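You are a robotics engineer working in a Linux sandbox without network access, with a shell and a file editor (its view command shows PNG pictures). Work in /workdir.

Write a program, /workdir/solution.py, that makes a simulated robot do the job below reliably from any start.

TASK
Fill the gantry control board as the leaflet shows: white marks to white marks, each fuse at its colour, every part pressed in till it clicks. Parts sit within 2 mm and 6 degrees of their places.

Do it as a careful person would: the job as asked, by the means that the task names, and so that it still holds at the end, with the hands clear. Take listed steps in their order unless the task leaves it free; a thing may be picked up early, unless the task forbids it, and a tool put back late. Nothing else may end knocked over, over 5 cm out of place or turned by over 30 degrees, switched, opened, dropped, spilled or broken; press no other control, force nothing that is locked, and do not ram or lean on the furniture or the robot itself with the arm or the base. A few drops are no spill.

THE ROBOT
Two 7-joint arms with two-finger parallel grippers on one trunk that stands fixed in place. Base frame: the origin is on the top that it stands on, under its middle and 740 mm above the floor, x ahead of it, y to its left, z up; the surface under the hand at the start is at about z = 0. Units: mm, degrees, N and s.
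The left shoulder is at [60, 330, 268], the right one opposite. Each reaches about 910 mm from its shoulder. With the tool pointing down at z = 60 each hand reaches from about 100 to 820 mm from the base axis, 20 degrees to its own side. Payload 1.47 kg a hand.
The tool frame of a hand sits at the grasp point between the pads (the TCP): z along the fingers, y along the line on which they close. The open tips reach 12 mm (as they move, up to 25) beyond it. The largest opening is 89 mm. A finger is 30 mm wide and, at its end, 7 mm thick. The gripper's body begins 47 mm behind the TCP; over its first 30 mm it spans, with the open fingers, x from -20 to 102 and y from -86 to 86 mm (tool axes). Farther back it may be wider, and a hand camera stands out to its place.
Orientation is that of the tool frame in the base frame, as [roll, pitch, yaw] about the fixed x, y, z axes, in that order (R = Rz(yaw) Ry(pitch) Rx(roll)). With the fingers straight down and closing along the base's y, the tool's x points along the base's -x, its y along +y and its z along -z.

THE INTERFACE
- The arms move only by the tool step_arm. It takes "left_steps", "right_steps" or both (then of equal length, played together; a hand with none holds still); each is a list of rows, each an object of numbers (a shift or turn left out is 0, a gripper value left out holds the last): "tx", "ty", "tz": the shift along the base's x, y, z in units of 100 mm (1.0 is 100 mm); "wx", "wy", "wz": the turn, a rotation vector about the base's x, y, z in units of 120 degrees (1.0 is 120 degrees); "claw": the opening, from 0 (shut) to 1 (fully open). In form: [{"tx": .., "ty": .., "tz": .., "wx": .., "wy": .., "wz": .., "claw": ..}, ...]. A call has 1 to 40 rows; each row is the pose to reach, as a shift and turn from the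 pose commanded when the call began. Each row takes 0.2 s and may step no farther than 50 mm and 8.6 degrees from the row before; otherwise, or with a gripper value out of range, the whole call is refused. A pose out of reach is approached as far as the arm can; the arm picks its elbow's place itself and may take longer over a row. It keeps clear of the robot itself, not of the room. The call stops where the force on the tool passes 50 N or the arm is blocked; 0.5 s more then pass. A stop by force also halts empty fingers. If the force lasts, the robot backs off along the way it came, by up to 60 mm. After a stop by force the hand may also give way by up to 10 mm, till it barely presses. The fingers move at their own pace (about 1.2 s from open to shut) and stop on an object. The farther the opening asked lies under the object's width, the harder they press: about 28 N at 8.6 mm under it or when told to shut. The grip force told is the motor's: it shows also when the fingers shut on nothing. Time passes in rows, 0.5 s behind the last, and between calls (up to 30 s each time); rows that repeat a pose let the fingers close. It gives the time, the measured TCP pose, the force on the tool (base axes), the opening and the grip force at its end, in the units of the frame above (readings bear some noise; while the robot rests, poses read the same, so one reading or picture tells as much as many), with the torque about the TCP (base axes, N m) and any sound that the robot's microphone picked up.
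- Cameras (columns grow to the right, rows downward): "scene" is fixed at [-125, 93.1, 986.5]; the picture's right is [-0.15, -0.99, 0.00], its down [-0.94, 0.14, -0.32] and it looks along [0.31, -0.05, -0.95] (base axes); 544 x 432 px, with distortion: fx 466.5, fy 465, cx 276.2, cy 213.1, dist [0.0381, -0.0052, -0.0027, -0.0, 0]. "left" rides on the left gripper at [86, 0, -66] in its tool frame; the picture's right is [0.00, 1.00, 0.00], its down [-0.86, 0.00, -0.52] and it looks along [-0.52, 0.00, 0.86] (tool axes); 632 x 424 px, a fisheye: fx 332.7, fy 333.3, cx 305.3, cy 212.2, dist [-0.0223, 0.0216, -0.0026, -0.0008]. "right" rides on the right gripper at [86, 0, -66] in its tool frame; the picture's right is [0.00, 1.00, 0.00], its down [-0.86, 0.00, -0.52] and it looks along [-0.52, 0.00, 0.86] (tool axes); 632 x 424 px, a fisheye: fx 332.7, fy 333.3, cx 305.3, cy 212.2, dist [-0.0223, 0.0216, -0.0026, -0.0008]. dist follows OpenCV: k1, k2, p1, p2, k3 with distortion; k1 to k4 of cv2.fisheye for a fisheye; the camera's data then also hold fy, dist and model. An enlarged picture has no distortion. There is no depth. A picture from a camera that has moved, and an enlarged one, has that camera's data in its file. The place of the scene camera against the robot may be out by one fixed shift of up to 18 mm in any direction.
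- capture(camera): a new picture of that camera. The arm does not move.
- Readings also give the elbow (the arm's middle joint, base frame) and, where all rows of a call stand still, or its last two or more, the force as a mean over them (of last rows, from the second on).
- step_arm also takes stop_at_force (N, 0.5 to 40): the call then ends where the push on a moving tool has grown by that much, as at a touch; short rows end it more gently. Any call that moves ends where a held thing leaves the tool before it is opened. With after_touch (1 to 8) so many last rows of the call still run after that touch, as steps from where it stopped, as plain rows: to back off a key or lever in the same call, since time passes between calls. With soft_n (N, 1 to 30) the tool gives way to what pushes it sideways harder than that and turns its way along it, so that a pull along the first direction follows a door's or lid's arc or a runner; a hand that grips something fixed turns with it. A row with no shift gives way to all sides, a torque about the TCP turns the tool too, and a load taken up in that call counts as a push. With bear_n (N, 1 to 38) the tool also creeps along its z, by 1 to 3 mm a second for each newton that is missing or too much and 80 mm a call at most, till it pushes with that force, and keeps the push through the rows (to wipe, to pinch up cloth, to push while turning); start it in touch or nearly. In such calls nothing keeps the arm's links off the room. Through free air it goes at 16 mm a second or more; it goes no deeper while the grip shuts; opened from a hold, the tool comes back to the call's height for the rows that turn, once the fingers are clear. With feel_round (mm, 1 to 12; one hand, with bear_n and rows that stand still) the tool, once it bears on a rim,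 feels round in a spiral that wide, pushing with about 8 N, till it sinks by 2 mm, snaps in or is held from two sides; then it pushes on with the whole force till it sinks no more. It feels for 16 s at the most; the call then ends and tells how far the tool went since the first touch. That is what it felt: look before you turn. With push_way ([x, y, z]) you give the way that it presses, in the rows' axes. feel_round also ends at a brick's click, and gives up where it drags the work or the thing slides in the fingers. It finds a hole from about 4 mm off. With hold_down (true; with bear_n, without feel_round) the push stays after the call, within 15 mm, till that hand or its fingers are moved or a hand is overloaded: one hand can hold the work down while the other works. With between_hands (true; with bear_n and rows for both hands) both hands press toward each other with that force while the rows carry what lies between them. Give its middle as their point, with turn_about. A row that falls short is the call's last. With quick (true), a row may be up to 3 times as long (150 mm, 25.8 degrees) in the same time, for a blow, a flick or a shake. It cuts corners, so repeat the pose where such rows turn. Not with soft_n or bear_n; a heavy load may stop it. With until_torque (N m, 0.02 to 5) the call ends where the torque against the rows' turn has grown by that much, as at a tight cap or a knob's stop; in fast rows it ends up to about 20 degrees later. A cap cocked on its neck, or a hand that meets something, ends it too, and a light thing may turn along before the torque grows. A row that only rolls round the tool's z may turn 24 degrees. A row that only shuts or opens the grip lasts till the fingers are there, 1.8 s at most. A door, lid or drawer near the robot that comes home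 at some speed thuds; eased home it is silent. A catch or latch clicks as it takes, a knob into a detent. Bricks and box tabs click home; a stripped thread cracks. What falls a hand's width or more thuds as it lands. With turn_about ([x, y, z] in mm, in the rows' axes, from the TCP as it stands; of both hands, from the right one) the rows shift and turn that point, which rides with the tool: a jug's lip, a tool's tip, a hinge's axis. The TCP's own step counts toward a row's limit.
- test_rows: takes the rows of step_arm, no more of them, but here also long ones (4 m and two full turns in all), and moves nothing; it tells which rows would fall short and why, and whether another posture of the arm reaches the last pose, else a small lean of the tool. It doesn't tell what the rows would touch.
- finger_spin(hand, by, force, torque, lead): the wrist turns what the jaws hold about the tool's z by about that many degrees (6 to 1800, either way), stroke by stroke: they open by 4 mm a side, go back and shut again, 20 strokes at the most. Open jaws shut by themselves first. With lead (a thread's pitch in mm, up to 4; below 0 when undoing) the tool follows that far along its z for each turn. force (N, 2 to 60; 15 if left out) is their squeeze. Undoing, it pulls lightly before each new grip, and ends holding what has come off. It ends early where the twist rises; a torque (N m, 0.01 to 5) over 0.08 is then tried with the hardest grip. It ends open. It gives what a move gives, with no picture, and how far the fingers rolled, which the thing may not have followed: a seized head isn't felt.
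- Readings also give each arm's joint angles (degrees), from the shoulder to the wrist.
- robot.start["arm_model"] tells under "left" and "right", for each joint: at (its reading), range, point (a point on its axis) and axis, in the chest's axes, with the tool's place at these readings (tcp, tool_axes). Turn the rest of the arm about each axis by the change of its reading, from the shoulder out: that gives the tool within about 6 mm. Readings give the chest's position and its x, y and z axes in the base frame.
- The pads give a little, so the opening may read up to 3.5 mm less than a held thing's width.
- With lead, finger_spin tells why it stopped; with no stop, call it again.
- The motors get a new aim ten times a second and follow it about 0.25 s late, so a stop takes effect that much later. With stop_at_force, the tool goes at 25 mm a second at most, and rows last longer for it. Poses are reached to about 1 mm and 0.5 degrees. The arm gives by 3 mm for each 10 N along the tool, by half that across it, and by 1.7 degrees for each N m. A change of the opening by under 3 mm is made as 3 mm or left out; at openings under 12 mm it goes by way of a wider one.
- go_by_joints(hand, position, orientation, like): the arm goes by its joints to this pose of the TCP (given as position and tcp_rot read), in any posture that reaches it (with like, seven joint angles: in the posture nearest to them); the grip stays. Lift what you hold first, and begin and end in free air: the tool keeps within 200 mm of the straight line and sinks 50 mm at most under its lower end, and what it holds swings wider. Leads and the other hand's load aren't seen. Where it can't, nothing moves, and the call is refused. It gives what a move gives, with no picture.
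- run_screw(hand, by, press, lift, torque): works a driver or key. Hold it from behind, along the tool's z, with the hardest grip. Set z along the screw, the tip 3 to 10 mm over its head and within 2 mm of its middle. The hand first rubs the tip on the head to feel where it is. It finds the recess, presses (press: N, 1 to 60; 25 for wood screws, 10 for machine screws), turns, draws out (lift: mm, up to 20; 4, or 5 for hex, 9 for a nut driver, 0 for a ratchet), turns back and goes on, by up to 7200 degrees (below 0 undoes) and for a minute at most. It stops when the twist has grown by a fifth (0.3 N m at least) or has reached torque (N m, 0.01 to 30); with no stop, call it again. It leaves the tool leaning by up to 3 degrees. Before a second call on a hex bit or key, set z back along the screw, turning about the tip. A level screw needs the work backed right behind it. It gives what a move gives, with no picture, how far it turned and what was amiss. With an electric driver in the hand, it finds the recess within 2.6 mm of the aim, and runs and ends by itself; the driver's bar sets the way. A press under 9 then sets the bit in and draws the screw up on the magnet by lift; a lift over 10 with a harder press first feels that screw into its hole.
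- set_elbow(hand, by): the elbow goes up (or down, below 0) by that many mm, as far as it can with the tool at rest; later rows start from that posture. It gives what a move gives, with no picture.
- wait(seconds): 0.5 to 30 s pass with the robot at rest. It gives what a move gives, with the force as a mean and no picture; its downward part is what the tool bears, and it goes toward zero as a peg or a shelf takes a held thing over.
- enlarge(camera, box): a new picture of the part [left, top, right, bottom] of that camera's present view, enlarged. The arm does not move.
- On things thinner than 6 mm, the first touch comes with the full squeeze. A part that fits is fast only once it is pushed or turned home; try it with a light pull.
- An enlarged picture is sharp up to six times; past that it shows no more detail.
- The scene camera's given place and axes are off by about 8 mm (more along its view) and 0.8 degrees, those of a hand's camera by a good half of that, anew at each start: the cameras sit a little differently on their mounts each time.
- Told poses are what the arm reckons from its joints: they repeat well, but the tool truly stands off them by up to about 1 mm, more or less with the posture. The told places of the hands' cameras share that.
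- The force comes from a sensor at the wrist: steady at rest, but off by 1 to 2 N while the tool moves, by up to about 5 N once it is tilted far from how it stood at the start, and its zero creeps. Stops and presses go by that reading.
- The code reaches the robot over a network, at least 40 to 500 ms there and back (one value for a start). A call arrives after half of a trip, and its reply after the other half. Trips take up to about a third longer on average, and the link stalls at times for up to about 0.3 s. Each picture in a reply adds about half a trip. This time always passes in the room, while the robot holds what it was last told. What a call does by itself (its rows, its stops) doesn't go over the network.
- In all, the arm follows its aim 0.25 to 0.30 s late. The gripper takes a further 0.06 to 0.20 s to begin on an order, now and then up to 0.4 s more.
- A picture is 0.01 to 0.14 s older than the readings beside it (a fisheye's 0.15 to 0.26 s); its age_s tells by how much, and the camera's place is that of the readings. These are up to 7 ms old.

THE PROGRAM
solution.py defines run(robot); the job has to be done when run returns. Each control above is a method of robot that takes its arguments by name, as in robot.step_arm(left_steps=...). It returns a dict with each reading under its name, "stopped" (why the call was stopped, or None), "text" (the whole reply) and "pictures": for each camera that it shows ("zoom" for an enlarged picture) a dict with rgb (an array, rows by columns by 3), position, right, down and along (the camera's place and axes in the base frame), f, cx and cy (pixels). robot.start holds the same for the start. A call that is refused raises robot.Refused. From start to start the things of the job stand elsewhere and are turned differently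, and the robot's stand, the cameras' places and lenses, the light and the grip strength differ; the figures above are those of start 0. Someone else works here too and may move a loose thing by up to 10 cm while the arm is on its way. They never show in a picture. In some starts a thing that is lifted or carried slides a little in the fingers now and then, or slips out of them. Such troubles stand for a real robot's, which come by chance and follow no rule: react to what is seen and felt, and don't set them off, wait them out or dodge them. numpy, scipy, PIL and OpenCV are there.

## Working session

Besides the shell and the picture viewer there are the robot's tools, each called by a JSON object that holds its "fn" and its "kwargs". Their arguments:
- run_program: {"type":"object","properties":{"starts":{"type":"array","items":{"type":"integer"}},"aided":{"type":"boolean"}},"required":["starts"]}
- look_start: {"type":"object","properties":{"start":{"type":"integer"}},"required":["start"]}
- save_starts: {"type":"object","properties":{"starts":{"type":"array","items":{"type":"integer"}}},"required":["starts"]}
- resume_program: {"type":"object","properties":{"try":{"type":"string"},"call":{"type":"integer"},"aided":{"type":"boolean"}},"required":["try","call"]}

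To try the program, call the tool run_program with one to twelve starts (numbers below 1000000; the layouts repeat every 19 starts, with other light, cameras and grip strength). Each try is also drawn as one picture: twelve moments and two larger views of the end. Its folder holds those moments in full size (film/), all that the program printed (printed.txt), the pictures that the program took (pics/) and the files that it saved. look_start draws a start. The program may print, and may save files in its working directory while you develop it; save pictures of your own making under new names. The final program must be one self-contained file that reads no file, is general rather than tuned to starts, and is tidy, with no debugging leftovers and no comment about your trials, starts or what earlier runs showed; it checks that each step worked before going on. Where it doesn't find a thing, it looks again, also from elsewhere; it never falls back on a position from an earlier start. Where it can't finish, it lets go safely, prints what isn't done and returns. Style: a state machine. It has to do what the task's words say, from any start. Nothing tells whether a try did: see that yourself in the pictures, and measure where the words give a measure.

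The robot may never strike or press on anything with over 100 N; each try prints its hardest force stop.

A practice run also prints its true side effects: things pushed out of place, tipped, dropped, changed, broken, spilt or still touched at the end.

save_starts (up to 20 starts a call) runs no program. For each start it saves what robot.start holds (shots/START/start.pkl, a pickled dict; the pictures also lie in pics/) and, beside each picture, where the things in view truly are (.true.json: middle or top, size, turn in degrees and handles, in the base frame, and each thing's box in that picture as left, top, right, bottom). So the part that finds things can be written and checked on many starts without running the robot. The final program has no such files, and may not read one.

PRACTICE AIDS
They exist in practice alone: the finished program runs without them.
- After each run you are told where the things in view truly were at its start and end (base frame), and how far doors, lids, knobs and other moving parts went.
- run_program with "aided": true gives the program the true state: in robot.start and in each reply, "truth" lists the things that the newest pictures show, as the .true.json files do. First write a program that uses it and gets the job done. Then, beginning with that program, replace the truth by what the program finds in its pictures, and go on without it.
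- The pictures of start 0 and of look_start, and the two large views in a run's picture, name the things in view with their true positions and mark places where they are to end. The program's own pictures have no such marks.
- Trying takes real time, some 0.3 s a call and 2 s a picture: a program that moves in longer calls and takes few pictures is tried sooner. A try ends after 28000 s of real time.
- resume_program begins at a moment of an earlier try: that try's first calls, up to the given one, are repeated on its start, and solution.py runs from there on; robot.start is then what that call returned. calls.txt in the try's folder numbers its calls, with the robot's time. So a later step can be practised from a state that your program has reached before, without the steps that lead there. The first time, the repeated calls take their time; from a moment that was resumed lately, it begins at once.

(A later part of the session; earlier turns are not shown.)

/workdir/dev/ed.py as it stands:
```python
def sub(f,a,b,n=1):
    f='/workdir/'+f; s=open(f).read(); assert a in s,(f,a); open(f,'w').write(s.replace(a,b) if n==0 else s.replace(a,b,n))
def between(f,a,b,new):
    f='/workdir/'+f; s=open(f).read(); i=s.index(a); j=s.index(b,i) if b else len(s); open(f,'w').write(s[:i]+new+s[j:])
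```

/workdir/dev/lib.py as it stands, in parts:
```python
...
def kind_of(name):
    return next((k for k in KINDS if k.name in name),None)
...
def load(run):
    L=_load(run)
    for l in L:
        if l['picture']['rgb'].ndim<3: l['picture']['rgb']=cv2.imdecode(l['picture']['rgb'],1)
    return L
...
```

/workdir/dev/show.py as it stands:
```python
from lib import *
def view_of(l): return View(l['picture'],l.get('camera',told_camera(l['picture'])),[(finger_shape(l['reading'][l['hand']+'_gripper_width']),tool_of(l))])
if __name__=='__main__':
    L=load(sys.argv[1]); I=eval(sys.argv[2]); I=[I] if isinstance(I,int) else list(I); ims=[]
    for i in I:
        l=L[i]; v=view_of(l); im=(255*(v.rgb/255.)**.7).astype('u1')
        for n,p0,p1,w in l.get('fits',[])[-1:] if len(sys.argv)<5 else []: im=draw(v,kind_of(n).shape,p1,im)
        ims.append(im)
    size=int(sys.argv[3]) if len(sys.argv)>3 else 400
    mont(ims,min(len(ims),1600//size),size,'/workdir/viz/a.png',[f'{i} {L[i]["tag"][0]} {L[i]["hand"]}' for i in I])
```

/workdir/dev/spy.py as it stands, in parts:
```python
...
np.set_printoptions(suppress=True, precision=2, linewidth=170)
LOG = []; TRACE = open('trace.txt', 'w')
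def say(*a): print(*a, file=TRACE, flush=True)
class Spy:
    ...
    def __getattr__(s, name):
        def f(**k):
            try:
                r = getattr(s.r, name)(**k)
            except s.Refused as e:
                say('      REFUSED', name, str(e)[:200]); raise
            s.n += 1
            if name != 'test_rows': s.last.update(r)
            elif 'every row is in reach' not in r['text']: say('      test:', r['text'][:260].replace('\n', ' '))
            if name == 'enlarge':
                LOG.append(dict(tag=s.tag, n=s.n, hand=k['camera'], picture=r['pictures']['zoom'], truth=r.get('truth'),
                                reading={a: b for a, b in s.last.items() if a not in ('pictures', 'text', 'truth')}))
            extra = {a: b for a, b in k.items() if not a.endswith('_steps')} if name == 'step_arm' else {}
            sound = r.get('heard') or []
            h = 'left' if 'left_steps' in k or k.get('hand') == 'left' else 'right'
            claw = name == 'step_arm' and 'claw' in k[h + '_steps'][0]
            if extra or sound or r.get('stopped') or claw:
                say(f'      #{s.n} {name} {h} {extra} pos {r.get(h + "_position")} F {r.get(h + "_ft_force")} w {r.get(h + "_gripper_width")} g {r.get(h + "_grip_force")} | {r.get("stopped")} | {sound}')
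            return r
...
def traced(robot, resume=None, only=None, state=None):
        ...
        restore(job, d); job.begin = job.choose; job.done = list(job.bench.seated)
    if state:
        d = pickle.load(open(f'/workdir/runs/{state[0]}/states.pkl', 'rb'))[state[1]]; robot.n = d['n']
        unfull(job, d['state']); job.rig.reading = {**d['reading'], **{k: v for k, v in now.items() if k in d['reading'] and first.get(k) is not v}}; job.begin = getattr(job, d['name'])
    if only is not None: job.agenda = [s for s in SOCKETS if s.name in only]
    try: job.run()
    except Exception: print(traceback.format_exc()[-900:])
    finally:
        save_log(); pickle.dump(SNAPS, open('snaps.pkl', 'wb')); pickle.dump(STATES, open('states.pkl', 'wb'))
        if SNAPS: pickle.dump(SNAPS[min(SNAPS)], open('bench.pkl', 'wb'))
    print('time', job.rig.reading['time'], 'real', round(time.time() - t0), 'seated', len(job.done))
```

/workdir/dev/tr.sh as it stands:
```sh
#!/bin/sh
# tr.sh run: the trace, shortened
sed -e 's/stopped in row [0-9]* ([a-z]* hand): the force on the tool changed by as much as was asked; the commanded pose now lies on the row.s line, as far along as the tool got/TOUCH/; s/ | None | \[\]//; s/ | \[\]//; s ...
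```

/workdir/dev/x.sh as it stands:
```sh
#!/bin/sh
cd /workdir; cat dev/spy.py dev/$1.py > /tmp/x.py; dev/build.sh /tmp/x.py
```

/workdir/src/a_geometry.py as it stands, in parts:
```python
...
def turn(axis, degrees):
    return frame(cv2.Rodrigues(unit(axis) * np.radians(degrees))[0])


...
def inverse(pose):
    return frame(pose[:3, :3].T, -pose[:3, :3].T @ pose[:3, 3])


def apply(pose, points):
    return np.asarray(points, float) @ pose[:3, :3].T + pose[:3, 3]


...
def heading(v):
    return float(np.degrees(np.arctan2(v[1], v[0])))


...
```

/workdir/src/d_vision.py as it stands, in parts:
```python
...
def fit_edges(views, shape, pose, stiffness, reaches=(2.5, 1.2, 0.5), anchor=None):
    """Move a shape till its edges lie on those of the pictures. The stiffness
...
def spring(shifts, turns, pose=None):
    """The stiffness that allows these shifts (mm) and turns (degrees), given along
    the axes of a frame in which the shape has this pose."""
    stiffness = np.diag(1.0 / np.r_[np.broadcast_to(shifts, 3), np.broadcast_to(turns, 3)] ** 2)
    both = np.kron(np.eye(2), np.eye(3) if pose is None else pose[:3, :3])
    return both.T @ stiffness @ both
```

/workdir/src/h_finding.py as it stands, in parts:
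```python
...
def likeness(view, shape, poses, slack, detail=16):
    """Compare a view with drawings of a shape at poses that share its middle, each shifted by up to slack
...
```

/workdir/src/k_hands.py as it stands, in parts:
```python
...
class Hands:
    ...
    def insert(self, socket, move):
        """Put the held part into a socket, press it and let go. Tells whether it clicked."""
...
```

```bash
cd /workdir; dev/tr.sh 024_start0 | grep -v "^ #.*{} pos.*[0-9]$" | cut -c1-330 | grep -v REFUSED | awk '/2200 uF/{f=1} f' | head -120; echo; dev/tr.sh 024_start1 | cut -c1-200 | uniq -c | head -40
```

```text
[S112 c451 t=590 real=508] locate 2200 uF
 inspect [409.78 -118.17 7.94] (([409.69, -118.22, 8.67]), ([1. , -0.01, 0.]), 0.59)
[S113 c458 t=600 real=517] approach 2200 uF
 plan [409.69 -118.22 9.] ('left', 4.8, 'hold1 w18 +13 z[-1. 0.01 -0.] x[-0. 0. 1.] tip[-5. 0.05 -2.] A78')
 followed#85 capacitor worth 0.79 sup 0.92 moved [0.4 -0.4 -0.15] turned [-0.04 -0.19 0.39]
[S114 c464 t=628 real=544] pick 2200 uF
 #467 left {'saf': 4.0} pos [424.6, -115.8, 29.1] F [-0.4, -1.0, 0.4] w 30.8 g 0.0
[S115 c470 t=634 real=548] route 2200 uF
 followed#86 capacitor worth 0.49 sup 0.92 moved [-0.23 -0.09 0.62] turned [0.01 0.26 0.52]
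 meeting hold1 w18 +13 z[-1. 0.02 -0.] x[-0. 0. 1.] tip[-5.21 0.15 -2.36] A78 -> hold1 w18 +11 z[0. 0. -1.] x[-0. -1. 0.] tip[0. 0. 15.41] A93 [('left', ([290.32, 44.24, 88.84]), ([-0.02, -0.7 , -0.71])), ('right', ([290., 0., 105.]), ([0. , 0.71, -0.71]))]
[S116 c472 t=635 real=553] pass_over 2200 uF
 followed#87 capacitor worth 0.37 sup 0.92 moved [0.31 -0.68 -0.04] turned [-0.35 -0.32 -91.08]
 #481 right {'saf': 4.0} pos [289.7, -0.6, 105.0] F [0.2, 0.7, 0.4] w 27.9 g 0.1
[S117 c484 t=654 real=568] route 2200 uF
 followed#88 capacitor worth 0.28 sup 0.70 moved [-0.7 0.45 -0.68] turned [0.06 -0.22 -3.45]
[S118 c486 t=655 real=570] insert 2200 uF
 followed#89 capacitor worth 0.56 sup 0.86 moved [-0.51 -0.16 -0.41] turned [0.38 0.19 -150.88]
 goal [326.3 -13.52 62.96] from here [-1.6 0.44 -16.23 0.89 -0.25 150.83] hold1 w18 +11 z[0.01 -0. -1.] x[-0.91 0.41 -0.01] tip[-0.8 0.22 16.83] A78
 TROUBLE go_by_joints was refused: it found no way there; nothing moved
[S119 c491 t=663 real=580] recover 2200 uF
[S120 c492 t=664 real=581] route 2200 uF
 followed#90 capacitor worth 0.57 sup 0.86 moved [-0.17 -0.12 -0.19] turned [-0.02 0.21 -4.]
[S121 c494 t=665 real=583] insert 2200 uF
 followed#91 capacitor worth 0.49 sup 0.73 moved [-0.2 0.39 -0.44] turned [-3.1 4.83 -110.03]
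 goal [327.41 -16.88 63.48] from here [-5.27 1.39 -16.29 5.89 3.14 110.14] hold1 w18 +11 z[0. 0.1 -1.] x[-0.01 -1. -0.1] tip[0.27 -1.12 17.38] A78
 #499 go_by_joints right {} pos [324.8, -25.6, 50.0] F [-0.5, -4.0, -1.7] w 17.7 g 27.2 | stopped (right hand): the force on the tool passed its limit at 50 N (the readings are from after the stop); the commanded pose is now the measured one
 TROUBLE the right hand was stopped (right hand): the force on the tool passed its limit at 50 N (the readings are from after the stop); the commanded pose is now the measured one
[S122 c499 t=674 real=591] recover 2200 uF
[S123 c500 t=675 real=592] route 2200 uF
 followed#92 capacitor worth 0.18 sup 0.37 moved [8.01 -0.89 0.23] turned [-15.85 -3.28 -28.02]
 TROUBLE the capacitor does not show in the right hand as it should
[S124 c502 t=676 real=594] recover 2200 uF
[S125 c503 t=677 real=595] lay_down 2200 uF
 #507 right {'saf': 4.0} pos [210.3, -159.6, 46.9] F [-0.2, -0.2, -0.2] w 17.7 g 28.3
[S126 c510 t=692 real=608] locate 2200 uF
 inspect [210.25 -158.9 16.87] (([204.7, -142.1, 6.6]), ([0.73, -0.68, 0.03]), 0.42)
[S127 c516 t=698 real=616] approach 2200 uF
 plan [204.7 -142.1 9.32] ('left', 4.7, 'hold1 w18 +13 z[-0.73 0.68 -0.03] x[0.02 -0.02 -1.] tip[-3.61 3.37 -2.14] A78')
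 followed#95 capacitor worth 0.53 sup 0.85 moved [-0.26 6.59 -0.06] turned [0.1 -0.26 -0.77]
[S128 c522 t=726 real=647] approach 2200 uF
 plan [204.45 -135.51 9.26] ('left', 4.7, 'hold1 w18 +13 z[-0.74 0.67 -0.02] x[0.02 -0.02 -1.] tip[-3.66 3.33 -2.13] A78')
 followed#96 capacitor worth 0.55 sup 0.87 moved [0.03 -0.04 -0.08] turned [-0.07 -0.06 0.01]
[S129 c526 t=747 real=674] pick 2200 uF
 #529 left {'saf': 4.0} pos [206.6, -149.6, 29.5] F [-1.1, -1.2, 0.3] w 30.4 g 0.0
[S130 c532 t=754 real=680] route 2200 uF
 followed#97 capacitor worth 0.40 sup 0.91 moved [-0.06 -0.32 -0.16] turned [-0.4 -0.59 2.37]
 meeting hold1 w18 +13 z[-0.71 0.7 -0.01] x[0.01 -0.01 -1.] tip[-3.28 3.32 -1.27] A78 -> hold1 w18 +11 z[0. 0. -1.] x[-0. -1. 0.] tip[0. 0. 16.81] A78 [('left', ([289.81, 44.71, 89.13]), ([0.01, -0.7 , -0.72])), ('right', ([290., 0., 105.]), ([0. , 0.71, -0.71]))]
[S131 c534 t=755 real=684] pass_over 2200 uF
 followed#98 capacitor worth 0.47 sup 0.90 moved [-0.6 2.46 -1.95] turned [-0.76 -0.94 -0.82]
 TROUBLE the capacitor has slid in the left hand
[S132 c542 t=770 real=699] recover 2200 uF
[S133 c543 t=771 real=700] route 2200 uF
 followed#99 capacitor worth 0.40 sup 0.79 moved [0.08 2.25 -0.93] turned [-0.5 -0.58 -0.44]
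 meeting hold1 w18 +13 z[-0.72 0.7 0.] x[-0. 0. -1.] tip[-4.06 4.06 1.05] A93 -> hold1 w18 +11 z[0. 0. -1.] x[-0. -1. 0.] tip[0. 0. 18.69] A78 [('left', ([298.68, 42.19, 86.49]), ([0.21, -0.77, -0.61])), ('right', ([290., 0., 105.]), ([0.3 , 0.64, -0.71]))]
[S134 c545 t=772 real=704] pass_over 2200 uF
 followed#100 capacitor worth 0.44 sup 0.86 moved [-0.1 0.16 0.03] turned [-0.95 -0.12 0.47]
 #555 right {'saf': 4.0} pos [289.7, 0.7, 105.4] F [0.2, 0.8, 0.1] w 27.6 g 0.1
[S135 c558 t=794 real=725] route 2200 uF
 followed#101 capacitor worth 0.65 sup 0.92 moved [-0.13 0.19 -1.77] turned [-0.72 -0.19 0.7]
[S136 c560 t=794 real=727] insert 2200 uF
 TROUBLE the right hand cannot get there (go_by_joints was refused: it found no way there; nothing moved)
[S137 c564 t=802 real=737] recover 2200 uF
[S138 c565 t=804 real=738] route 2200 uF
 followed#102 capacitor worth 0.69 sup 0.93 moved [0.13 0.01 0.] turned [-0.02 -0.31 -0.96]
[S139 c567 t=805 real=740] lay_down 2200 uF
 TROUBLE the right hand cannot get there (go_by_joints was refused: it found no way there; nothing moved)
[S140 c570 t=810 real=748] recover 2200 uF
[S141 c571 t=811 real=749] lay_down 2200 uF
 TROUBLE the right hand cannot get there (go_by_joints was refused: it found no way there; nothing moved)
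[S142 c573 t=814 real=757] recover 2200 uF
[S143 c574 t=816 real=758] route 2200 uF
 followed#103 capacitor worth 0.64 sup 0.93 moved [0.04 -0.09 -0.14] turned [0.11 -0.23 0.79]
[S144 c576 t=816 real=760] lay_down 2200 uF
 TROUBLE the right hand cannot get there (go_by_joints was refused: it found no way there; nothing moved)
[S145 c576 t=816 real=764] recover 2200 uF
[S146 c577 t=819 real=765] route 2200 uF
 followed#104 capacitor worth 0.65 sup 0.93 moved [0.13 -0.12 -0.] turned [0.01 -0.16 -0.05]
[S147 c579 t=820 real=767] lay_down 2200 uF
 TROUBLE the right hand cannot get there (go_by_joints was refused: it found no way there; nothing moved)
[S148 c579 t=820 real=771] recover 2200 uF
[S149 c580 t=823 real=772] lay_down 2200 uF
 TROUBLE the right hand cannot get there (go_by_joints was refused: it found no way there; nothing moved)
[S150 c580 t=823 real=775] recover 2200 uF
[S151 c581 t=825 real=776] route 2200 uF
 followed#105 capacitor worth 0.65 sup 0.93 moved [0.1 -0.07 0.09] turned [-0.01 -0.21 -0.04]
[S152 c583 t=826 real=778] lay_down 2200 uF
 TROUBLE the right hand cannot get there (go_by_joints was refused: it found no way there; nothing moved)
[S153 c583 t=826 real=782] recover 2200 uF
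[S154 c584 t=828 real=783] route 2200 uF
 followed#106 capacitor worth 0.65 sup 0.93 moved [0.08 -0.03 -0.15] turned [-0. -0.2 0.03]
[S155 c586 t=829 real=786] lay_down 2200 uF
 TROUBLE the right hand cannot get there (go_by_joints was refused: it found no way there; nothing moved)
[S156 c586 t=829 real=790] recover 2200 uF
[S157 c587 t=832 real=791] lay_down 2200 uF
 TROUBLE the right hand cannot get there (go_by_joints was refused: it found no way there; nothing moved)
[S158 c587 t=832 real=793] recover 2200 uF
[S159 c588 t=834 real=795] route 2200 uF
 followed#107 capacitor worth 0.65 sup 0.93 moved [0.09 -0.09 0.01] turned [0. -0.2 -0.11]
[S160 c590 t=835 real=797] lay_down 2200 uF
 TROUBLE the right hand cannot get there (go_by_joints was refused: it found no way there; nothing moved)
[S161 c590 t=835 real=800] recover 2200 uF
[S162 c591 t=837 real=801] route 2200 uF
 followed#108 capacitor worth 0.64 sup 0.92 moved [0.1 -0.07 -0.03] turned [-0.02 -0.19 0.06]
[S163 c593 t=838 real=803] lay_down 2200 uF
 TROUBLE the right hand cannot get there (go_by_joints was refused: it found no way there; nothing moved)
[S164 c593 t=838 real=806] recover 2200 uF
[S165 c594 t=841 real=807] lay_down 2200 uF
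 TROUBLE the right hand cannot get there (go_by_joints was refused: it found no way there; nothing moved)
[S166 c594 t=841 real=811] recover 2200 uF
[S167 c595 t=843 real=812] route 2200 uF
 followed#109 capacitor worth 0.65 sup 0.93 moved [0.11 -0.07 -0.03] turned [-0.04 -0.18 0.02]
[S168 c597 t=844 real=814] lay_down 2200 uF
 TROUBLE the right hand cannot get there (go_by_joints was refused: it found no way there; nothing moved)
[S169 c597 t=844 real=816] recover 2200 uF
[S170 c598 t=846 real=818] route 2200 uF
 followed#110 capacitor worth 0.65 sup 0.93 moved [0.1 -0.08 -0.01] turned [0.05 -0.18 -0.05]
[S171 c600 t=847 real=821] lay_down 2200 uF
 TROUBLE the right hand cannot get there (go_by_joints was refused: it found no way there; nothing moved)
[S172 c600 t=847 real=824] recover 2200 uF
[S173 c601 t=850 real=825] lay_down 2200 uF

      1 [S0 c0 t=0 real=0] begin None
      1 [S1 c2 t=2 real=1] survey None
      9  REFUSED go_by_joints it found no way there; nothing moved
      1  TROUBLE the right hand cannot get there (go_by_joints was refused: it found no way there; nothing moved)
      1 [S2 c47 t=59 real=46] recover None
      1 [S3 c47 t=59 real=46] begin None
      1 [S4 c49 t=60 real=47] survey None
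      7  REFUSED go_by_joints it found no way there; nothing moved
      1  TROUBLE the right hand cannot get there (go_by_joints was refused: it found no way there; nothing moved)
      1 [S5 c94 t=116 real=88] recover None
      1 [S6 c94 t=116 real=88] begin None
      1 [S7 c96 t=119 real=89] survey None
      9  REFUSED go_by_joints it found no way there; nothing moved
      1  TROUBLE the right hand cannot get there (go_by_joints was refused: it found no way there; nothing moved)
      1 [S8 c138 t=178 real=135] recover None
      1 [S9 c138 t=178 real=135] begin None
      1 [S10 c140 t=179 real=136] survey None
      1 [S11 c140 t=179 real=136] give_up None
      1 [S12 c140 t=179 real=136] finish None
```

View /workdir/runs/024_start0/film.png

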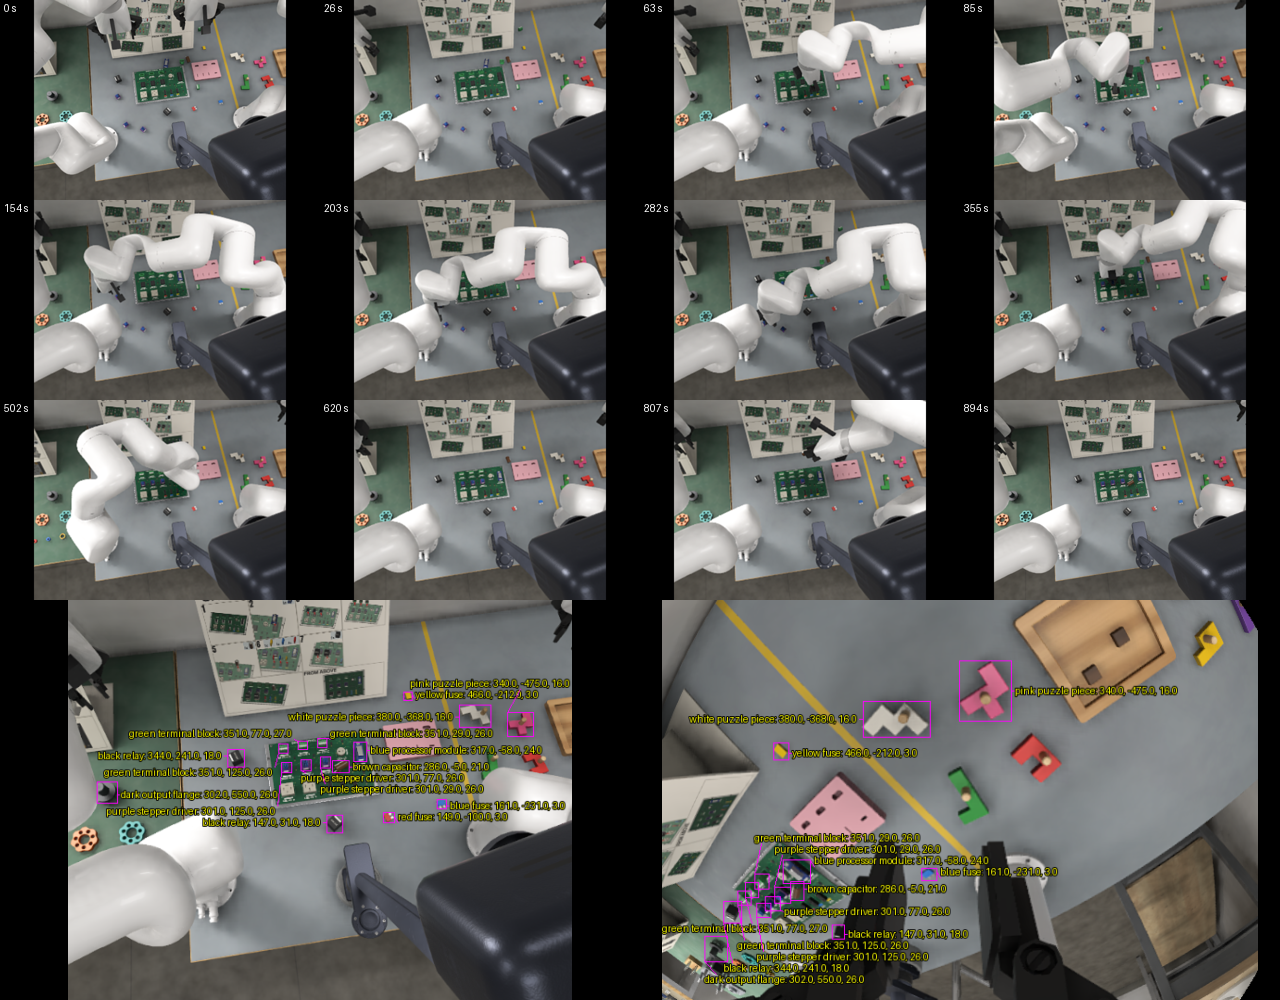

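```bash
cd /workdir; python - <<'E'
import sys; sys.path.insert(0,'dev')
from ed import *
sub('dev/spy.py',"say('      REFUSED', name, str(e)[:200]); raise","""h = k.get('hand', 'left'); say('      REFUSED', name, h, str(e)[:24], 'from', np.array(s.last[h + '_position']), np.round(s.last[h + '_joint angles']), 'to', np.array(k.get('position', 0)), np.round(k.get('like', 0)))
                MOVES.append(dict(ok=False, k=k, last={a: b for a, b in s.last.items() if a not in ('pictures', 'text', 'truth')})); raise
            if name == 'go_by_joints': MOVES.append(dict(ok=True, k=k, last={a: b for a, b in s.last.items() if a not in ('pictures', 'text', 'truth')}, after=r[k['hand'] + '_joint angles'], took=r['time'] - s.last['time']))""")
sub('dev/spy.py',"LOG = []; TRACE","LOG = []; MOVES = []; TRACE")
sub('dev/spy.py',"pickle.dump(STATES, open('states.pkl', 'wb'))","pickle.dump(STATES, open('states.pkl', 'wb')); pickle.dump(MOVES, open('moves.pkl', 'wb'))")
E
cd dev; python show.py 024_start0 '[83,84,85,86,87,88,89,90,91,97,98,101]' 400; cd ..; dev/tr.sh 024_start0 | grep -v "^ #.*{} pos.*[0-9]$" | cut -c1-200 | grep "^\[\|REFUSED\|TROUBLE\|height" | head -130 | uniq -c | cut -c5-100 | paste - - -
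```

```text
  1 [S0 c0 t=0 real=0] begin None	  1 [S1 c2 t=2 real=1] survey None	  1 [S2 c73 t=86 real=93] choose None
  1 [S3 c73 t=86 real=93] locate PROCESSOR	  1 [S4 c73 t=86 real=93] approach PROCESSOR	  1 [S5 c79 t=124 real=109] pick PROCESSOR
  1 [S6 c85 t=131 real=113] route PROCESSOR	  1 [S7 c87 t=132 real=115] insert PROCESSOR	  1 [S8 c99 t=148 real=130] verify PROCESSOR
  1  height#26 0.9762324891028902	  1 [S9 c101 t=150 real=131] choose PROCESSOR	  1 [S10 c101 t=150 real=131] locate DRIVER X
  1 [S11 c101 t=150 real=131] approach DRIVER X	  1 [S12 c106 t=156 real=136] pick DRIVER X	  1 [S13 c112 t=163 real=140] route DRIVER X
  1 [S14 c114 t=164 real=142] insert DRIVER X	  1  TROUBLE the driver does not enter DRIVER X	  1 [S15 c132 t=194 real=168] recover DRIVER X
  1 [S16 c133 t=195 real=169] route DRIVER X	  1 [S17 c135 t=196 real=171] lay_down DRIVER X	  1 [S18 c142 t=206 real=178] locate DRIVER X
  1 [S19 c142 t=206 real=178] approach DRIVER X	  1 [S20 c147 t=214 real=183] pick DRIVER X	  1 [S21 c153 t=220 real=187] route DRIVER X
  1 [S22 c155 t=221 real=189] insert DRIVER X	  1 [S23 c167 t=237 real=203] verify DRIVER X	  1  height#37 0.9389681946991697
  1 [S24 c169 t=238 real=204] choose DRIVER X	  1 [S25 c169 t=238 real=204] locate DRIVER Y	  1 [S26 c169 t=238 real=204] approach DRIVER Y
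  5  REFUSED go_by_joints it found no way there; nothing moved	  1 [S27 c176 t=248 real=212] pick DRIVER Y	  1 [S28 c184 t=254 real=216] route DRIVER Y
  1 [S29 c186 t=255 real=218] insert DRIVER Y	  1  TROUBLE the right hand cannot get there (the right hand ends 45 mm from its aim)	  1 [S30 c189 t=258 real=220] recover DRIVER Y
  1 [S31 c190 t=259 real=221] route DRIVER Y	  1 [S32 c192 t=260 real=223] lay_down DRIVER Y	  1  TROUBLE the right hand cannot get there (the right hand ends 50 mm from its aim)
  1 [S33 c194 t=263 real=225] recover DRIVER Y	  1 [S34 c195 t=264 real=225] route DRIVER Y	  1 [S35 c197 t=265 real=227] lay_down DRIVER Y
  1  TROUBLE the right hand cannot get there (the right hand ends 50 mm from its aim)	  1 [S36 c199 t=267 real=229] recover DRIVER Y	  1 [S37 c200 t=268 real=230] lay_down DRIVER Y
  1  TROUBLE the right hand cannot get there (the right hand ends 50 mm from its aim)	  1 [S38 c202 t=270 real=231] recover DRIVER Y	  1 [S39 c203 t=271 real=232] route DRIVER Y
  1 [S40 c205 t=272 real=234] lay_down DRIVER Y	  1  TROUBLE the right hand cannot get there (the right hand ends 50 mm from its aim)	  1 [S41 c207 t=275 real=236] recover DRIVER Y
  1 [S42 c208 t=276 real=237] route DRIVER Y	  1 [S43 c210 t=277 real=238] lay_down DRIVER Y	  1  TROUBLE the right hand cannot get there (the right hand ends 50 mm from its aim)
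  1 [S44 c211 t=278 real=240] recover DRIVER Y	  1 [S45 c212 t=279 real=240] lay_down DRIVER Y	  1  TROUBLE the right hand cannot get there (the right hand ends 50 mm from its aim)
  1 [S46 c214 t=281 real=242] recover DRIVER Y	  1 [S47 c215 t=282 real=243] route DRIVER Y	  1 [S48 c217 t=283 real=245] insert DRIVER Y
  1  TROUBLE the right hand cannot get there (the right hand ends 50 mm from its aim)	  1 [S49 c220 t=286 real=247] recover DRIVER Y	  1 [S50 c221 t=287 real=248] route DRIVER Y
  1 [S51 c223 t=288 real=250] lay_down DRIVER Y	  1  TROUBLE the right hand cannot get there (the right hand ends 50 mm from its aim)	  1 [S52 c226 t=292 real=253] recover DRIVER Y
  1 [S53 c227 t=293 real=253] lay_down DRIVER Y	  1  TROUBLE the right hand cannot get there (the right hand ends 50 mm from its aim)	  1 [S54 c230 t=295 real=256] recover DRIVER Y
  1 [S55 c231 t=296 real=256] route DRIVER Y	  1 [S56 c233 t=298 real=259] lay_down DRIVER Y	  1  TROUBLE the right hand cannot get there (the right hand ends 50 mm from its aim)
  1 [S57 c236 t=301 real=261] recover DRIVER Y	  1 [S58 c237 t=302 real=262] route DRIVER Y	  1 [S59 c239 t=303 real=264] lay_down DRIVER Y
  1  TROUBLE the right hand cannot get there (the right hand ends 50 mm from its aim)	  1 [S60 c242 t=306 real=266] recover DRIVER Y	  1 [S61 c243 t=307 real=267] lay_down DRIVER Y
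  1  TROUBLE the right hand cannot get there (the right hand ends 50 mm from its aim)	  1 [S62 c246 t=310 real=270] recover DRIVER Y	  1 [S63 c247 t=311 real=270] route DRIVER Y
  1 [S64 c249 t=312 real=272] lay_down DRIVER Y	  1  TROUBLE the right hand cannot get there (the right hand ends 50 mm from its aim)	  1 [S65 c252 t=315 real=275] recover DRIVER Y
  1 [S66 c253 t=316 real=276] route DRIVER Y	  1 [S67 c255 t=317 real=278] lay_down DRIVER Y	  1  TROUBLE the right hand cannot get there (the right hand ends 50 mm from its aim)
  1 [S68 c258 t=320 real=280] recover DRIVER Y	  1 [S69 c259 t=321 real=281] lay_down DRIVER Y	  1 [S70 c265 t=329 real=287] locate DRIVER Y
  1 [S71 c265 t=329 real=287] approach DRIVER Y	  1 [S72 c269 t=334 real=291] pick DRIVER Y	  1 [S73 c275 t=340 real=295] route DRIVER Y
  1 [S74 c277 t=341 real=297] insert DRIVER Y	  1 [S75 c289 t=358 real=311] verify DRIVER Y	  1  height#54 0.9783030933253034
  1 [S76 c291 t=359 real=313] choose DRIVER Y	  1 [S77 c291 t=359 real=313] locate DRIVER Z	  1 [S78 c291 t=359 real=313] approach DRIVER Z
  1 [S79 c297 t=369 real=319] pick DRIVER Z	  1 [S80 c303 t=376 real=322] route DRIVER Z	  1 [S81 c305 t=376 real=324] insert DRIVER Z
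  1 [S82 c317 t=396 real=341] verify DRIVER Z	  1  height#59 0.8438753609871998	  1 [S83 c319 t=397 real=343] choose DRIVER Z
  1 [S84 c319 t=397 real=343] locate MOTOR X	  1 [S85 c319 t=397 real=343] approach MOTOR X	  1 [S86 c325 t=407 real=349] pick MOTOR X
  1 [S87 c331 t=414 real=354] route MOTOR X	  1 [S88 c333 t=415 real=356] insert MOTOR X	  1 [S89 c345 t=431 real=372] verify MOTOR X
  1  height#64 0.7154775319656883	  1 [S90 c347 t=432 real=373] choose MOTOR X	  1 [S91 c347 t=432 real=373] locate MOTOR Y
  1 [S92 c347 t=432 real=373] approach MOTOR Y	  1 [S93 c352 t=442 real=380] pick MOTOR Y	  1 [S94 c358 t=449 real=384] route MOTOR Y
  1 [S95 c360 t=450 real=386] insert MOTOR Y	  1 [S96 c373 t=478 real=411] verify MOTOR Y	  1  height#69 0.8586691222312473
  1 [S97 c375 t=480 real=413] choose MOTOR Y	  1 [S98 c375 t=480 real=413] locate MOTOR Z	  1 [S99 c381 t=486 real=421] approach MOTOR Z
  1 [S100 c387 t=497 real=428] pick MOTOR Z	  1 [S101 c393 t=504 real=432] route MOTOR Z	  1 [S102 c395 t=505 real=433] lay_down MOTOR Z
```

View /workdir/viz/a.png

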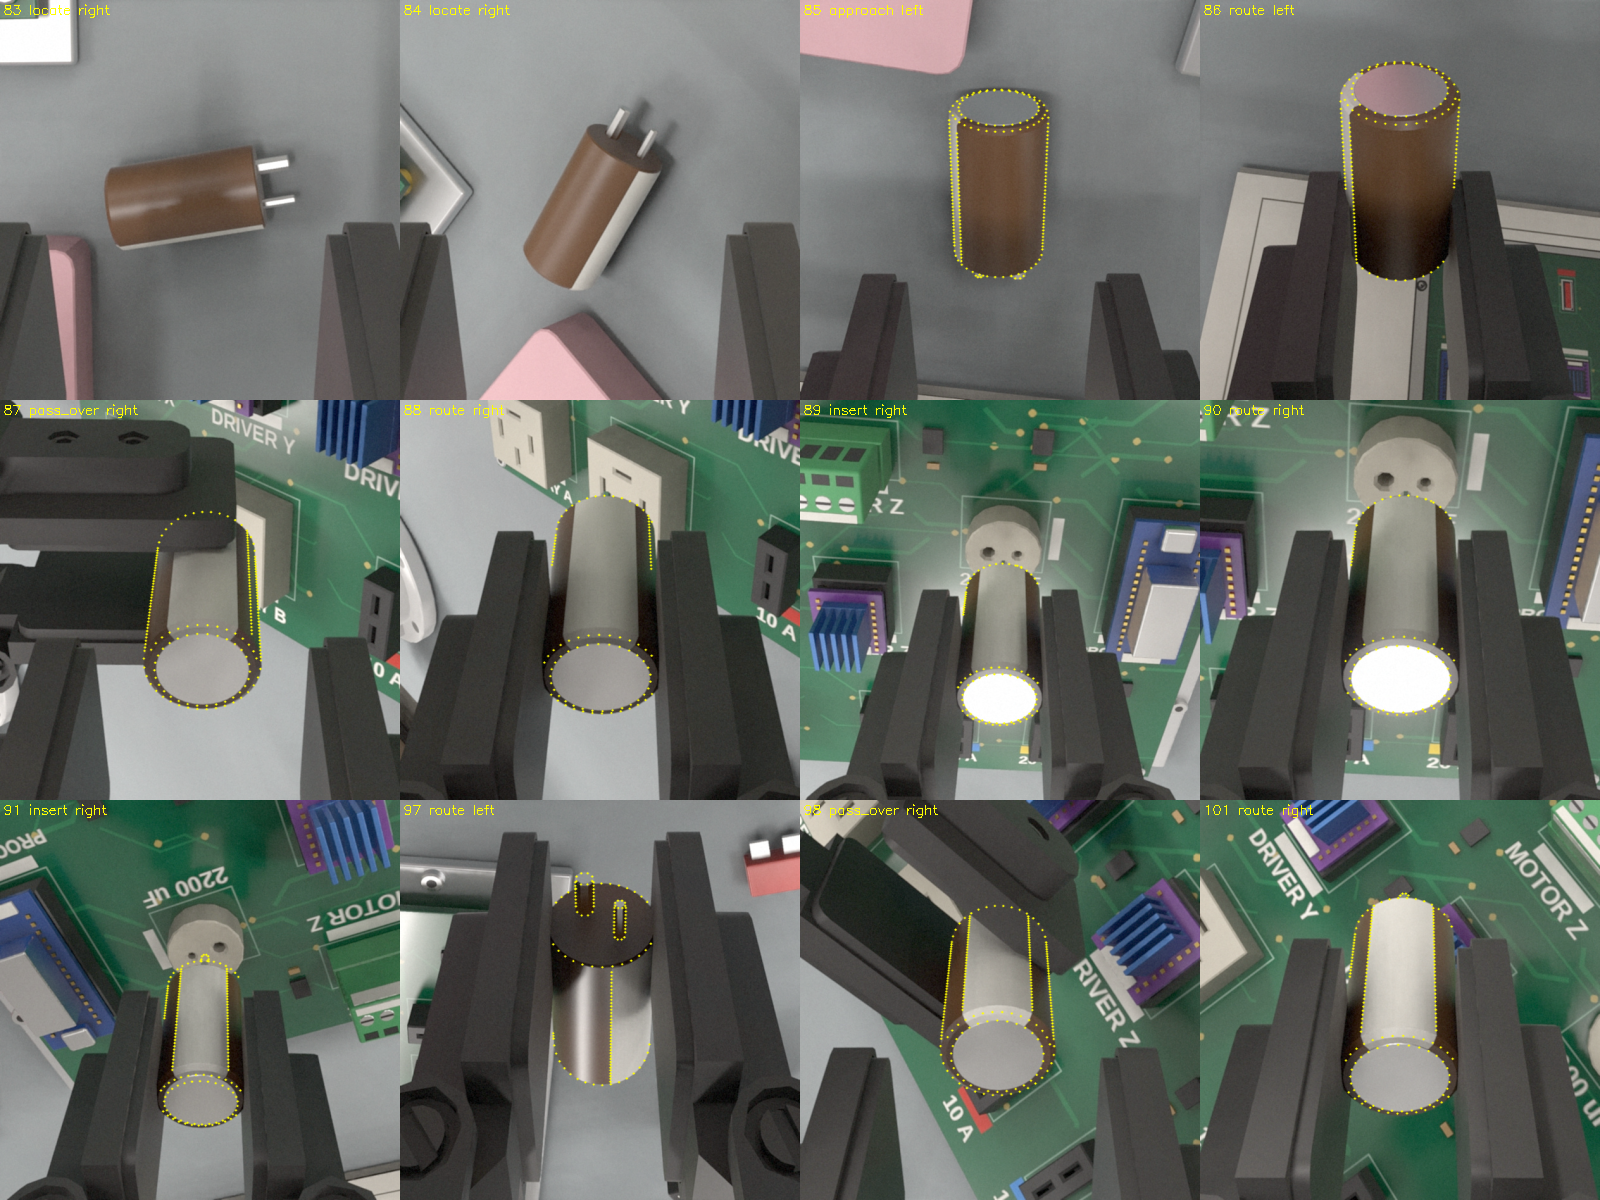

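```bash
cd /workdir/dev; cat > t_roll.py <<'E'
from show import *
L=load('024_start0')
for i in (87,88,89,90,91,98,101):
    l=L[i]; v=view_of(l); n,p0,p1,w=l['fits'][0]; k=kind_of(n)
    e=apply(inverse(p1),v.eye); a0=heading(e)+90
    sc=likeness(v,k.shape,[p1@turn(Z,a0+a) for a in range(-180,180,20)],0.1,22)[0]
    sup=[fit_edges([v],k.shape,p1@turn(Z,a0+a),spring(.5,.01),(0.8,)).support for a in range(-180,180,20)]
    print(i,sc,'\n  ',np.array(sup))
E
python t_roll.py; cd ..; dev/tr.sh 024_start0 | awk '/S14 /,/S17 /' | cut -c1-420;  dev/tr.sh 024_start0 | awk '/S26 /,/S31 /' | cut -c1-320; dev/tr.sh 024_start0 | awk '/S95 /,/S112 /' | cut -c1-420
```

```text
87 [0.38 0.38 0.38 0.38 0.39 0.39 0.33 0.28 0.28 0.29 0.19 0.14 0.17 0.22 0.3  0.38 0.38 0.38] 
   [0.82 0.82 0.83 0.83 0.83 0.73 0.68 0.67 0.56 0.75 0.56 0.67 0.68 0.7  0.83 0.83 0.83 0.82]
88 [0.41 0.41 0.41 0.41 0.4  0.36 0.08 0.09 0.23 0.34 0.33 0.24 0.18 0.36 0.41 0.41 0.41 0.41] 
   [0.87 0.86 0.87 0.89 0.9  0.64 0.6  0.6  0.54 0.89 0.49 0.64 0.63 0.65 0.9  0.89 0.87 0.85]
89 [0.65 0.65 0.65 0.66 0.65 0.58 0.35 0.37 0.48 0.65 0.58 0.44 0.4  0.58 0.64 0.66 0.66 0.65] 
   [0.82 0.83 0.84 0.85 0.86 0.59 0.57 0.58 0.48 0.89 0.47 0.58 0.63 0.59 0.86 0.86 0.84 0.82]
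90 [0.66 0.66 0.66 0.66 0.65 0.59 0.36 0.37 0.49 0.65 0.58 0.43 0.4  0.57 0.64 0.66 0.66 0.66] 
   [0.82 0.83 0.83 0.85 0.86 0.58 0.58 0.58 0.46 0.89 0.47 0.58 0.62 0.6  0.85 0.85 0.84 0.82]
91 [ 0.24  0.24  0.24  0.24  0.23  0.15 -0.04  0.12  0.39  0.64  0.56  0.26  0.08  0.12  0.23  0.24  0.24  0.24] 
   [0.55 0.56 0.57 0.6  0.58 0.42 0.4  0.4  0.4  0.69 0.39 0.43 0.4  0.42 0.56 0.56 0.55 0.55]
98 [0.16 0.16 0.16 0.16 0.14 0.07 0.06 0.12 0.29 0.42 0.33 0.21 0.13 0.04 0.09 0.16 0.16 0.16] 
   [0.73 0.72 0.73 0.74 0.73 0.6  0.59 0.58 0.49 0.73 0.54 0.62 0.61 0.59 0.73 0.74 0.73 0.72]
101 [ 0.07  0.07  0.08  0.08  0.07  0.   -0.04  0.16  0.46  0.69  0.6   0.31  0.09 -0.01  0.06  0.08  0.07  0.07] 
   [0.8  0.8  0.8  0.82 0.83 0.57 0.56 0.56 0.54 0.84 0.52 0.58 0.56 0.57 0.82 0.82 0.8  0.81]
[S14 c114 t=164 real=142] insert DRIVER X
 followed#29 driver worth 0.56 sup 0.87 moved [-0.49 0.25 0.37] turned [0.11 -0.83 -0.05]
 goal [303.56 125.49 52.02] from here [0.34 -0.94 -16.68 -0.08 -0.81 -0.25] hold1 w12.25 +13 z[-0.01 -0. -1.] x[-1. -0. 0.01] tip[2.31 -0.25 7.01] A132
 followed#30 driver worth 0.53 sup 0.86 moved [-0.23 0.27 0.28] turned [0.02 0.23 -0.05]
 goal [303.69 125.1 51.72] from here [-0.54 -0.1 -10.48 0.08 0.24 0.27] hold1 w12.25 +13 z[-0.01 -0. -1.] x[-1. -0. 0.01] tip[2.54 -0.27 6.74] A132
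 #123 right {'bear_n': 28, 'push_way': [-0.0, -0.0, -1.0], 'feel_round': 3} pos [303.6, 127.0, 59.1] F [0.4, 0.6, 1.2] w 12.3 g 27.4 | stopped in row 3 (right hand): it sank and bears again, or is held from two sides; the commanded pose is now the measured one
 followed#31 driver worth 0.54 sup 0.87 moved [0.05 0.25 0.27] turned [-0.04 -0.89 0.01]
 goal [303.79 125.5 51.48] from here [-0.28 -0.29 -10.62 -0.07 -0.83 -0.03] hold1 w12.25 +13 z[-0.02 0. -1.] x[-1. 0. 0.02] tip[2.5 -0.25 6.43] A147
 #129 right {'bear_n': 34, 'push_way': [-0.0, -0.0, -1.0], 'feel_round': 5} pos [303.8, 126.7, 59.0] F [-0.9, -1.6, 3.1] w 12.3 g 27.9 | stopped in row 3 (right hand): it sank and bears again, or is held from two sides; the commanded pose is now the measured one
 TROUBLE the driver does not enter DRIVER X
[S15 c132 t=194 real=168] recover DRIVER X
 #133 right {} pos [304.4, 126.2, 86.8] F [0.3, -0.3, 0.1] w 12.3 g 27.5
[S16 c133 t=195 real=169] route DRIVER X
 followed#32 driver worth 0.63 sup 0.87 moved [0.42 0.27 -0.09] turned [0.47 0.25 -0.12]
[S17 c135 t=196 real=171] lay_down DRIVER X
[S26 c169 t=238 real=204] approach DRIVER Y
 plan [117.16 225.93 11.42] ('right', 2.7, 'hold1 w12.25 +13 z[-0.21 0. -0.98] x[0.98 0. -0.21] tip[12.77 0. 5.66] A85')
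 #170 right {} pos [302.5, 125.4, 87.7] F [0.1, 0.3, -0.1] w 25.3 g 0.1
 REFUSED go_by_joints it found no way there; nothing moved
 REFUSED go_by_joints it found no way there; nothing moved
 REFUSED go_by_joints it found no way there; nothing moved
 REFUSED go_by_joints it found no way there; nothing moved
 REFUSED go_by_joints it found no way there; nothing moved
 followed#38 driver worth 0.66 sup 0.90 moved [-0.64 -0.17 0.87] turned [-0. -0.06 -0.25]
[S27 c176 t=248 real=212] pick DRIVER Y
 #179 right {'saf': 4.0} pos [125.4, 210.5, 37.3] F [-0.1, 0.2, 0.1] w 25.3 g 0.1
 #180 right {} pos [125.5, 210.3, 37.1] F [0.1, 0.3, 0.2] w 12.3 g 28.1
 test: right hand would fall short: row 4, 5 (row 4: the arm would meet the other arm; short by 14.0 mm and 0.0 degrees; no clear posture reaches the last pose from here; it does with the tool turned by [4.0, 14.0, 2.0] degrees about the base axes)
 test: right hand would fall short: row 5 (row 5: the arm would meet the other arm; short by 3.0 mm and 0.0 degrees; no clear posture reaches the last pose from here; it does with the tool turned by [-7.0, 13.0, 3.0] degrees about the base axes)
[S28 c184 t=254 real=216] route DRIVER Y
 followed#39 driver worth 0.39 sup 0.68 moved [1.54 -3.77 -1.6] turned [-0.01 7.33 -0.02]
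[S29 c186 t=255 real=218] insert DRIVER Y
 TROUBLE the right hand cannot get there (the right hand ends 45 mm from its aim)
[S30 c189 t=258 real=220] recover DRIVER Y
 #190 right {} pos [125.4, 210.4, 74.3] F [-0.2, 0.1, -0.3] w 12.3 g 27.9
[S31 c190 t=259 real=221] route DRIVER Y
[S95 c360 t=450 real=386] insert MOTOR Y
 followed#67 terminal block worth 0.55 sup 0.75 moved [0.14 1.22 -0.85] turned [1.65 0.06 -0.03]
 goal [350.83 89. 52.4] from here [-0.18 0.48 -17.7 -0.15 1.91 0.15] hold0 w13 +13 z[0. -0.03 -1.] x[-0. 1. -0.03] tip[-0.14 10.75 5.34] A154
 followed#68 terminal block worth 0.51 sup 0.77 moved [0.12 -0.04 0.04] turned [-0.36 0.13 -0.]
 goal [350.67 89.22 52.55] from here [-0.84 0.46 -11.93 0.16 -0.15 0.14] hold0 w13 +13 z[0. -0.03 -1.] x[0. 1. -0.03] tip[-0.13 10.77 5.37] A154
 #370 right {'bear_n': 28, 'push_way': [-0.0, -0.0, -1.0], 'feel_round': 3} pos [352.1, 90.3, 53.8] F [-0.4, -1.0, 1.1] w 13.1 g 28.6 | stopped in row 3 (right hand): it sank and bears again, or is held from two sides; the commanded pose is now the measured one | snap
 #371 right {} pos [352.0, 90.4, 53.7] F [-0.3, -0.3, -0.3] w 19.9 g 0.1
[S96 c373 t=478 real=411] verify MOTOR Y
 height#69 0.8586691222312473
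[S97 c375 t=480 real=413] choose MOTOR Y
[S98 c375 t=480 real=413] locate MOTOR Z
 inspect [399.34 -85.3 6.14] (([399.26, -84.94, 6.35]), ([1. , 0. , 0.01]), 0.57)
[S99 c381 t=486 real=421] approach MOTOR Z
 plan [399.26 -84.94 6.57] ('left', 19.7, 'hold1 w22 +6 z[-0.68 0. 0.74] x[0.74 0. 0.68] tip[13.73 0. 18.93] A12')
 #383 left {} pos [366.3, 441.5, 318.3] F [-0.2, -1.0, 0.0] w 28.9 g 0.0
 followed#72 terminal block worth 0.58 sup 0.95 moved [-0.24 -0.45 0.32] turned [-0.01 -0.12 -0.07]
[S100 c387 t=497 real=428] pick MOTOR Z
 #390 left {'saf': 4.0} pos [396.3, -84.6, 37.6] F [-0.5, -0.6, 0.2] w 28.9 g 0.1
 #391 left {} pos [396.4, -84.8, 37.7] F [-0.2, -0.8, 0.3] w 22.0 g 27.5
[S101 c393 t=504 real=432] route MOTOR Z
 followed#73 terminal block worth 0.66 sup 0.96 moved [0.48 -0.2 0.04] turned [-0.01 1.63 0.03]
[S102 c395 t=505 real=433] lay_down MOTOR Z
 #398 left {'saf': 4.0} pos [313.6, 320.1, 36.3] F [-0.5, -1.0, 1.2] w 22.0 g 27.6 | TOUCH
 #399 left {} pos [313.5, 320.1, 36.2] F [-0.5, -1.1, 0.3] w 31.9 g 0.0
[S103 c401 t=516 real=442] locate MOTOR Z
 inspect [292.86 319.89 13.36] (([283.12, 319.68, 6.72]), ([1. , 0. , 0.01]), 0.61)
[S104 c408 t=524 real=450] approach MOTOR Z
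 plan [283.12 319.68 6.54] ('right', 5.4, 'hold1 w22 +13 z[-1. 0. -0.01] x[-0.01 0. 1.] tip[-4.37 0. -9.52] A56')
 #410 right {} pos [365.8, -441.7, 318.1] F [-0.2, 0.2, -0.4] w 34.8 g 0.1
 followed#76 terminal block worth 0.69 sup 0.85 moved [-0.03 0.6 0.1] turned [-0.2 0.34 -0.05]
[S105 c414 t=536 real=461] pick MOTOR Z
 #417 right {'saf': 4.0} pos [269.5, 320.3, 27.4] F [-0.3, 0.2, -0.5] w 34.8 g 0.1
 #418 right {} pos [269.3, 320.3, 27.5] F [-0.2, 0.0, 0.0] w 22.0 g 27.6
[S106 c420 t=543 real=465] route MOTOR Z
 followed#77 terminal block worth 0.56 sup 0.87 moved [-0.16 -0.08 -0.2] turned [-0.06 0.76 0.05]
 meeting hold1 w22 +13 z[-1. 0. -0.02] x[-0.02 -0. 1.] tip[-3.71 -0.06 -9.63] A55 -> hold0 w13 +11 z[0. 0. -1.] x[0. 1. 0.] tip[0. 0. 8.66] A176 [('right', ([289.92, -45.33, 89.91]), ([0. , 0.69, -0.72])), ('left', ([290., 0., 105.]), ([0. , -0.71, -0.71]))]
[S107 c422 t=544 real=468] pass_over MOTOR Z
 #424 left {} pos [366.2, 441.1, 318.1] F [-0.6, -1.1, 0.2] w 23.9 g 0.0
 followed#78 terminal block worth 0.47 sup 0.92 moved [1.05 0.28 0.57] turned [0.64 -2.23 0.09]
 #431 left {'saf': 4.0} pos [291.3, 1.2, 104.9] F [-0.6, -0.9, 0.2] w 23.9 g 0.0
 #432 left {} pos [291.3, 1.2, 104.9] F [-0.7, -1.2, 0.2] w 12.7 g 27.6
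 #433 right {} pos [290.4, -45.3, 89.8] F [0.1, 0.8, 0.4] w 30.8 g 0.0
[S108 c434 t=564 real=484] route MOTOR Z
 followed#79 terminal block worth 0.44 sup 0.82 moved [-0.96 -0.58 -0.68] turned [-0.4 0.2 0.1]
[S109 c436 t=565 real=486] insert MOTOR Z
 followed#80 terminal block worth 0.25 sup 0.73 moved [-0.1 -0.71 -0.45] turned [-0.46 0.04 0.03]
 goal [351.22 30.32 57.41] from here [-0.09 -0.22 -17.19 -0.17 -0.29 -0.17] hold0 w13 +11 z[0. 0.02 -1.] x[0. 1. 0.02] tip[0.1 1.87 10.18] A120
 followed#81 terminal block worth 0.31 sup 0.78 moved [-0.12 0.23 0.14] turned [0.23 0.09 0.04]
 goal [351.17 30.25 57.25] from here [-0.23 -0.05 -12.45 -0.12 -0.06 -0.18] hold0 w13 +11 z[0. 0.01 -1.] x[0. 1. 0.01] tip[0.11 1.66 10.04] A130
 #446 left {'bear_n': 28, 'push_way': [-0.0, -0.0, -1.0], 'feel_round': 3} pos [351.4, 30.1, 57.5] F [-1.1, -1.0, 1.0] w 12.7 g 28.6 | stopped in row 3 (left hand): it sank and bears again, or is held from two sides; the commanded pose is now the measured one | snap
 #447 left {} pos [351.4, 30.1, 57.4] F [-0.7, -1.2, 0.3] w 19.9 g 0.0
[S110 c449 t=589 real=506] verify MOTOR Z
 height#82 0.8588478910669322
[S111 c451 t=590 real=508] choose MOTOR Z
[S112 c451 t=590 real=508] locate 2200 uF
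```

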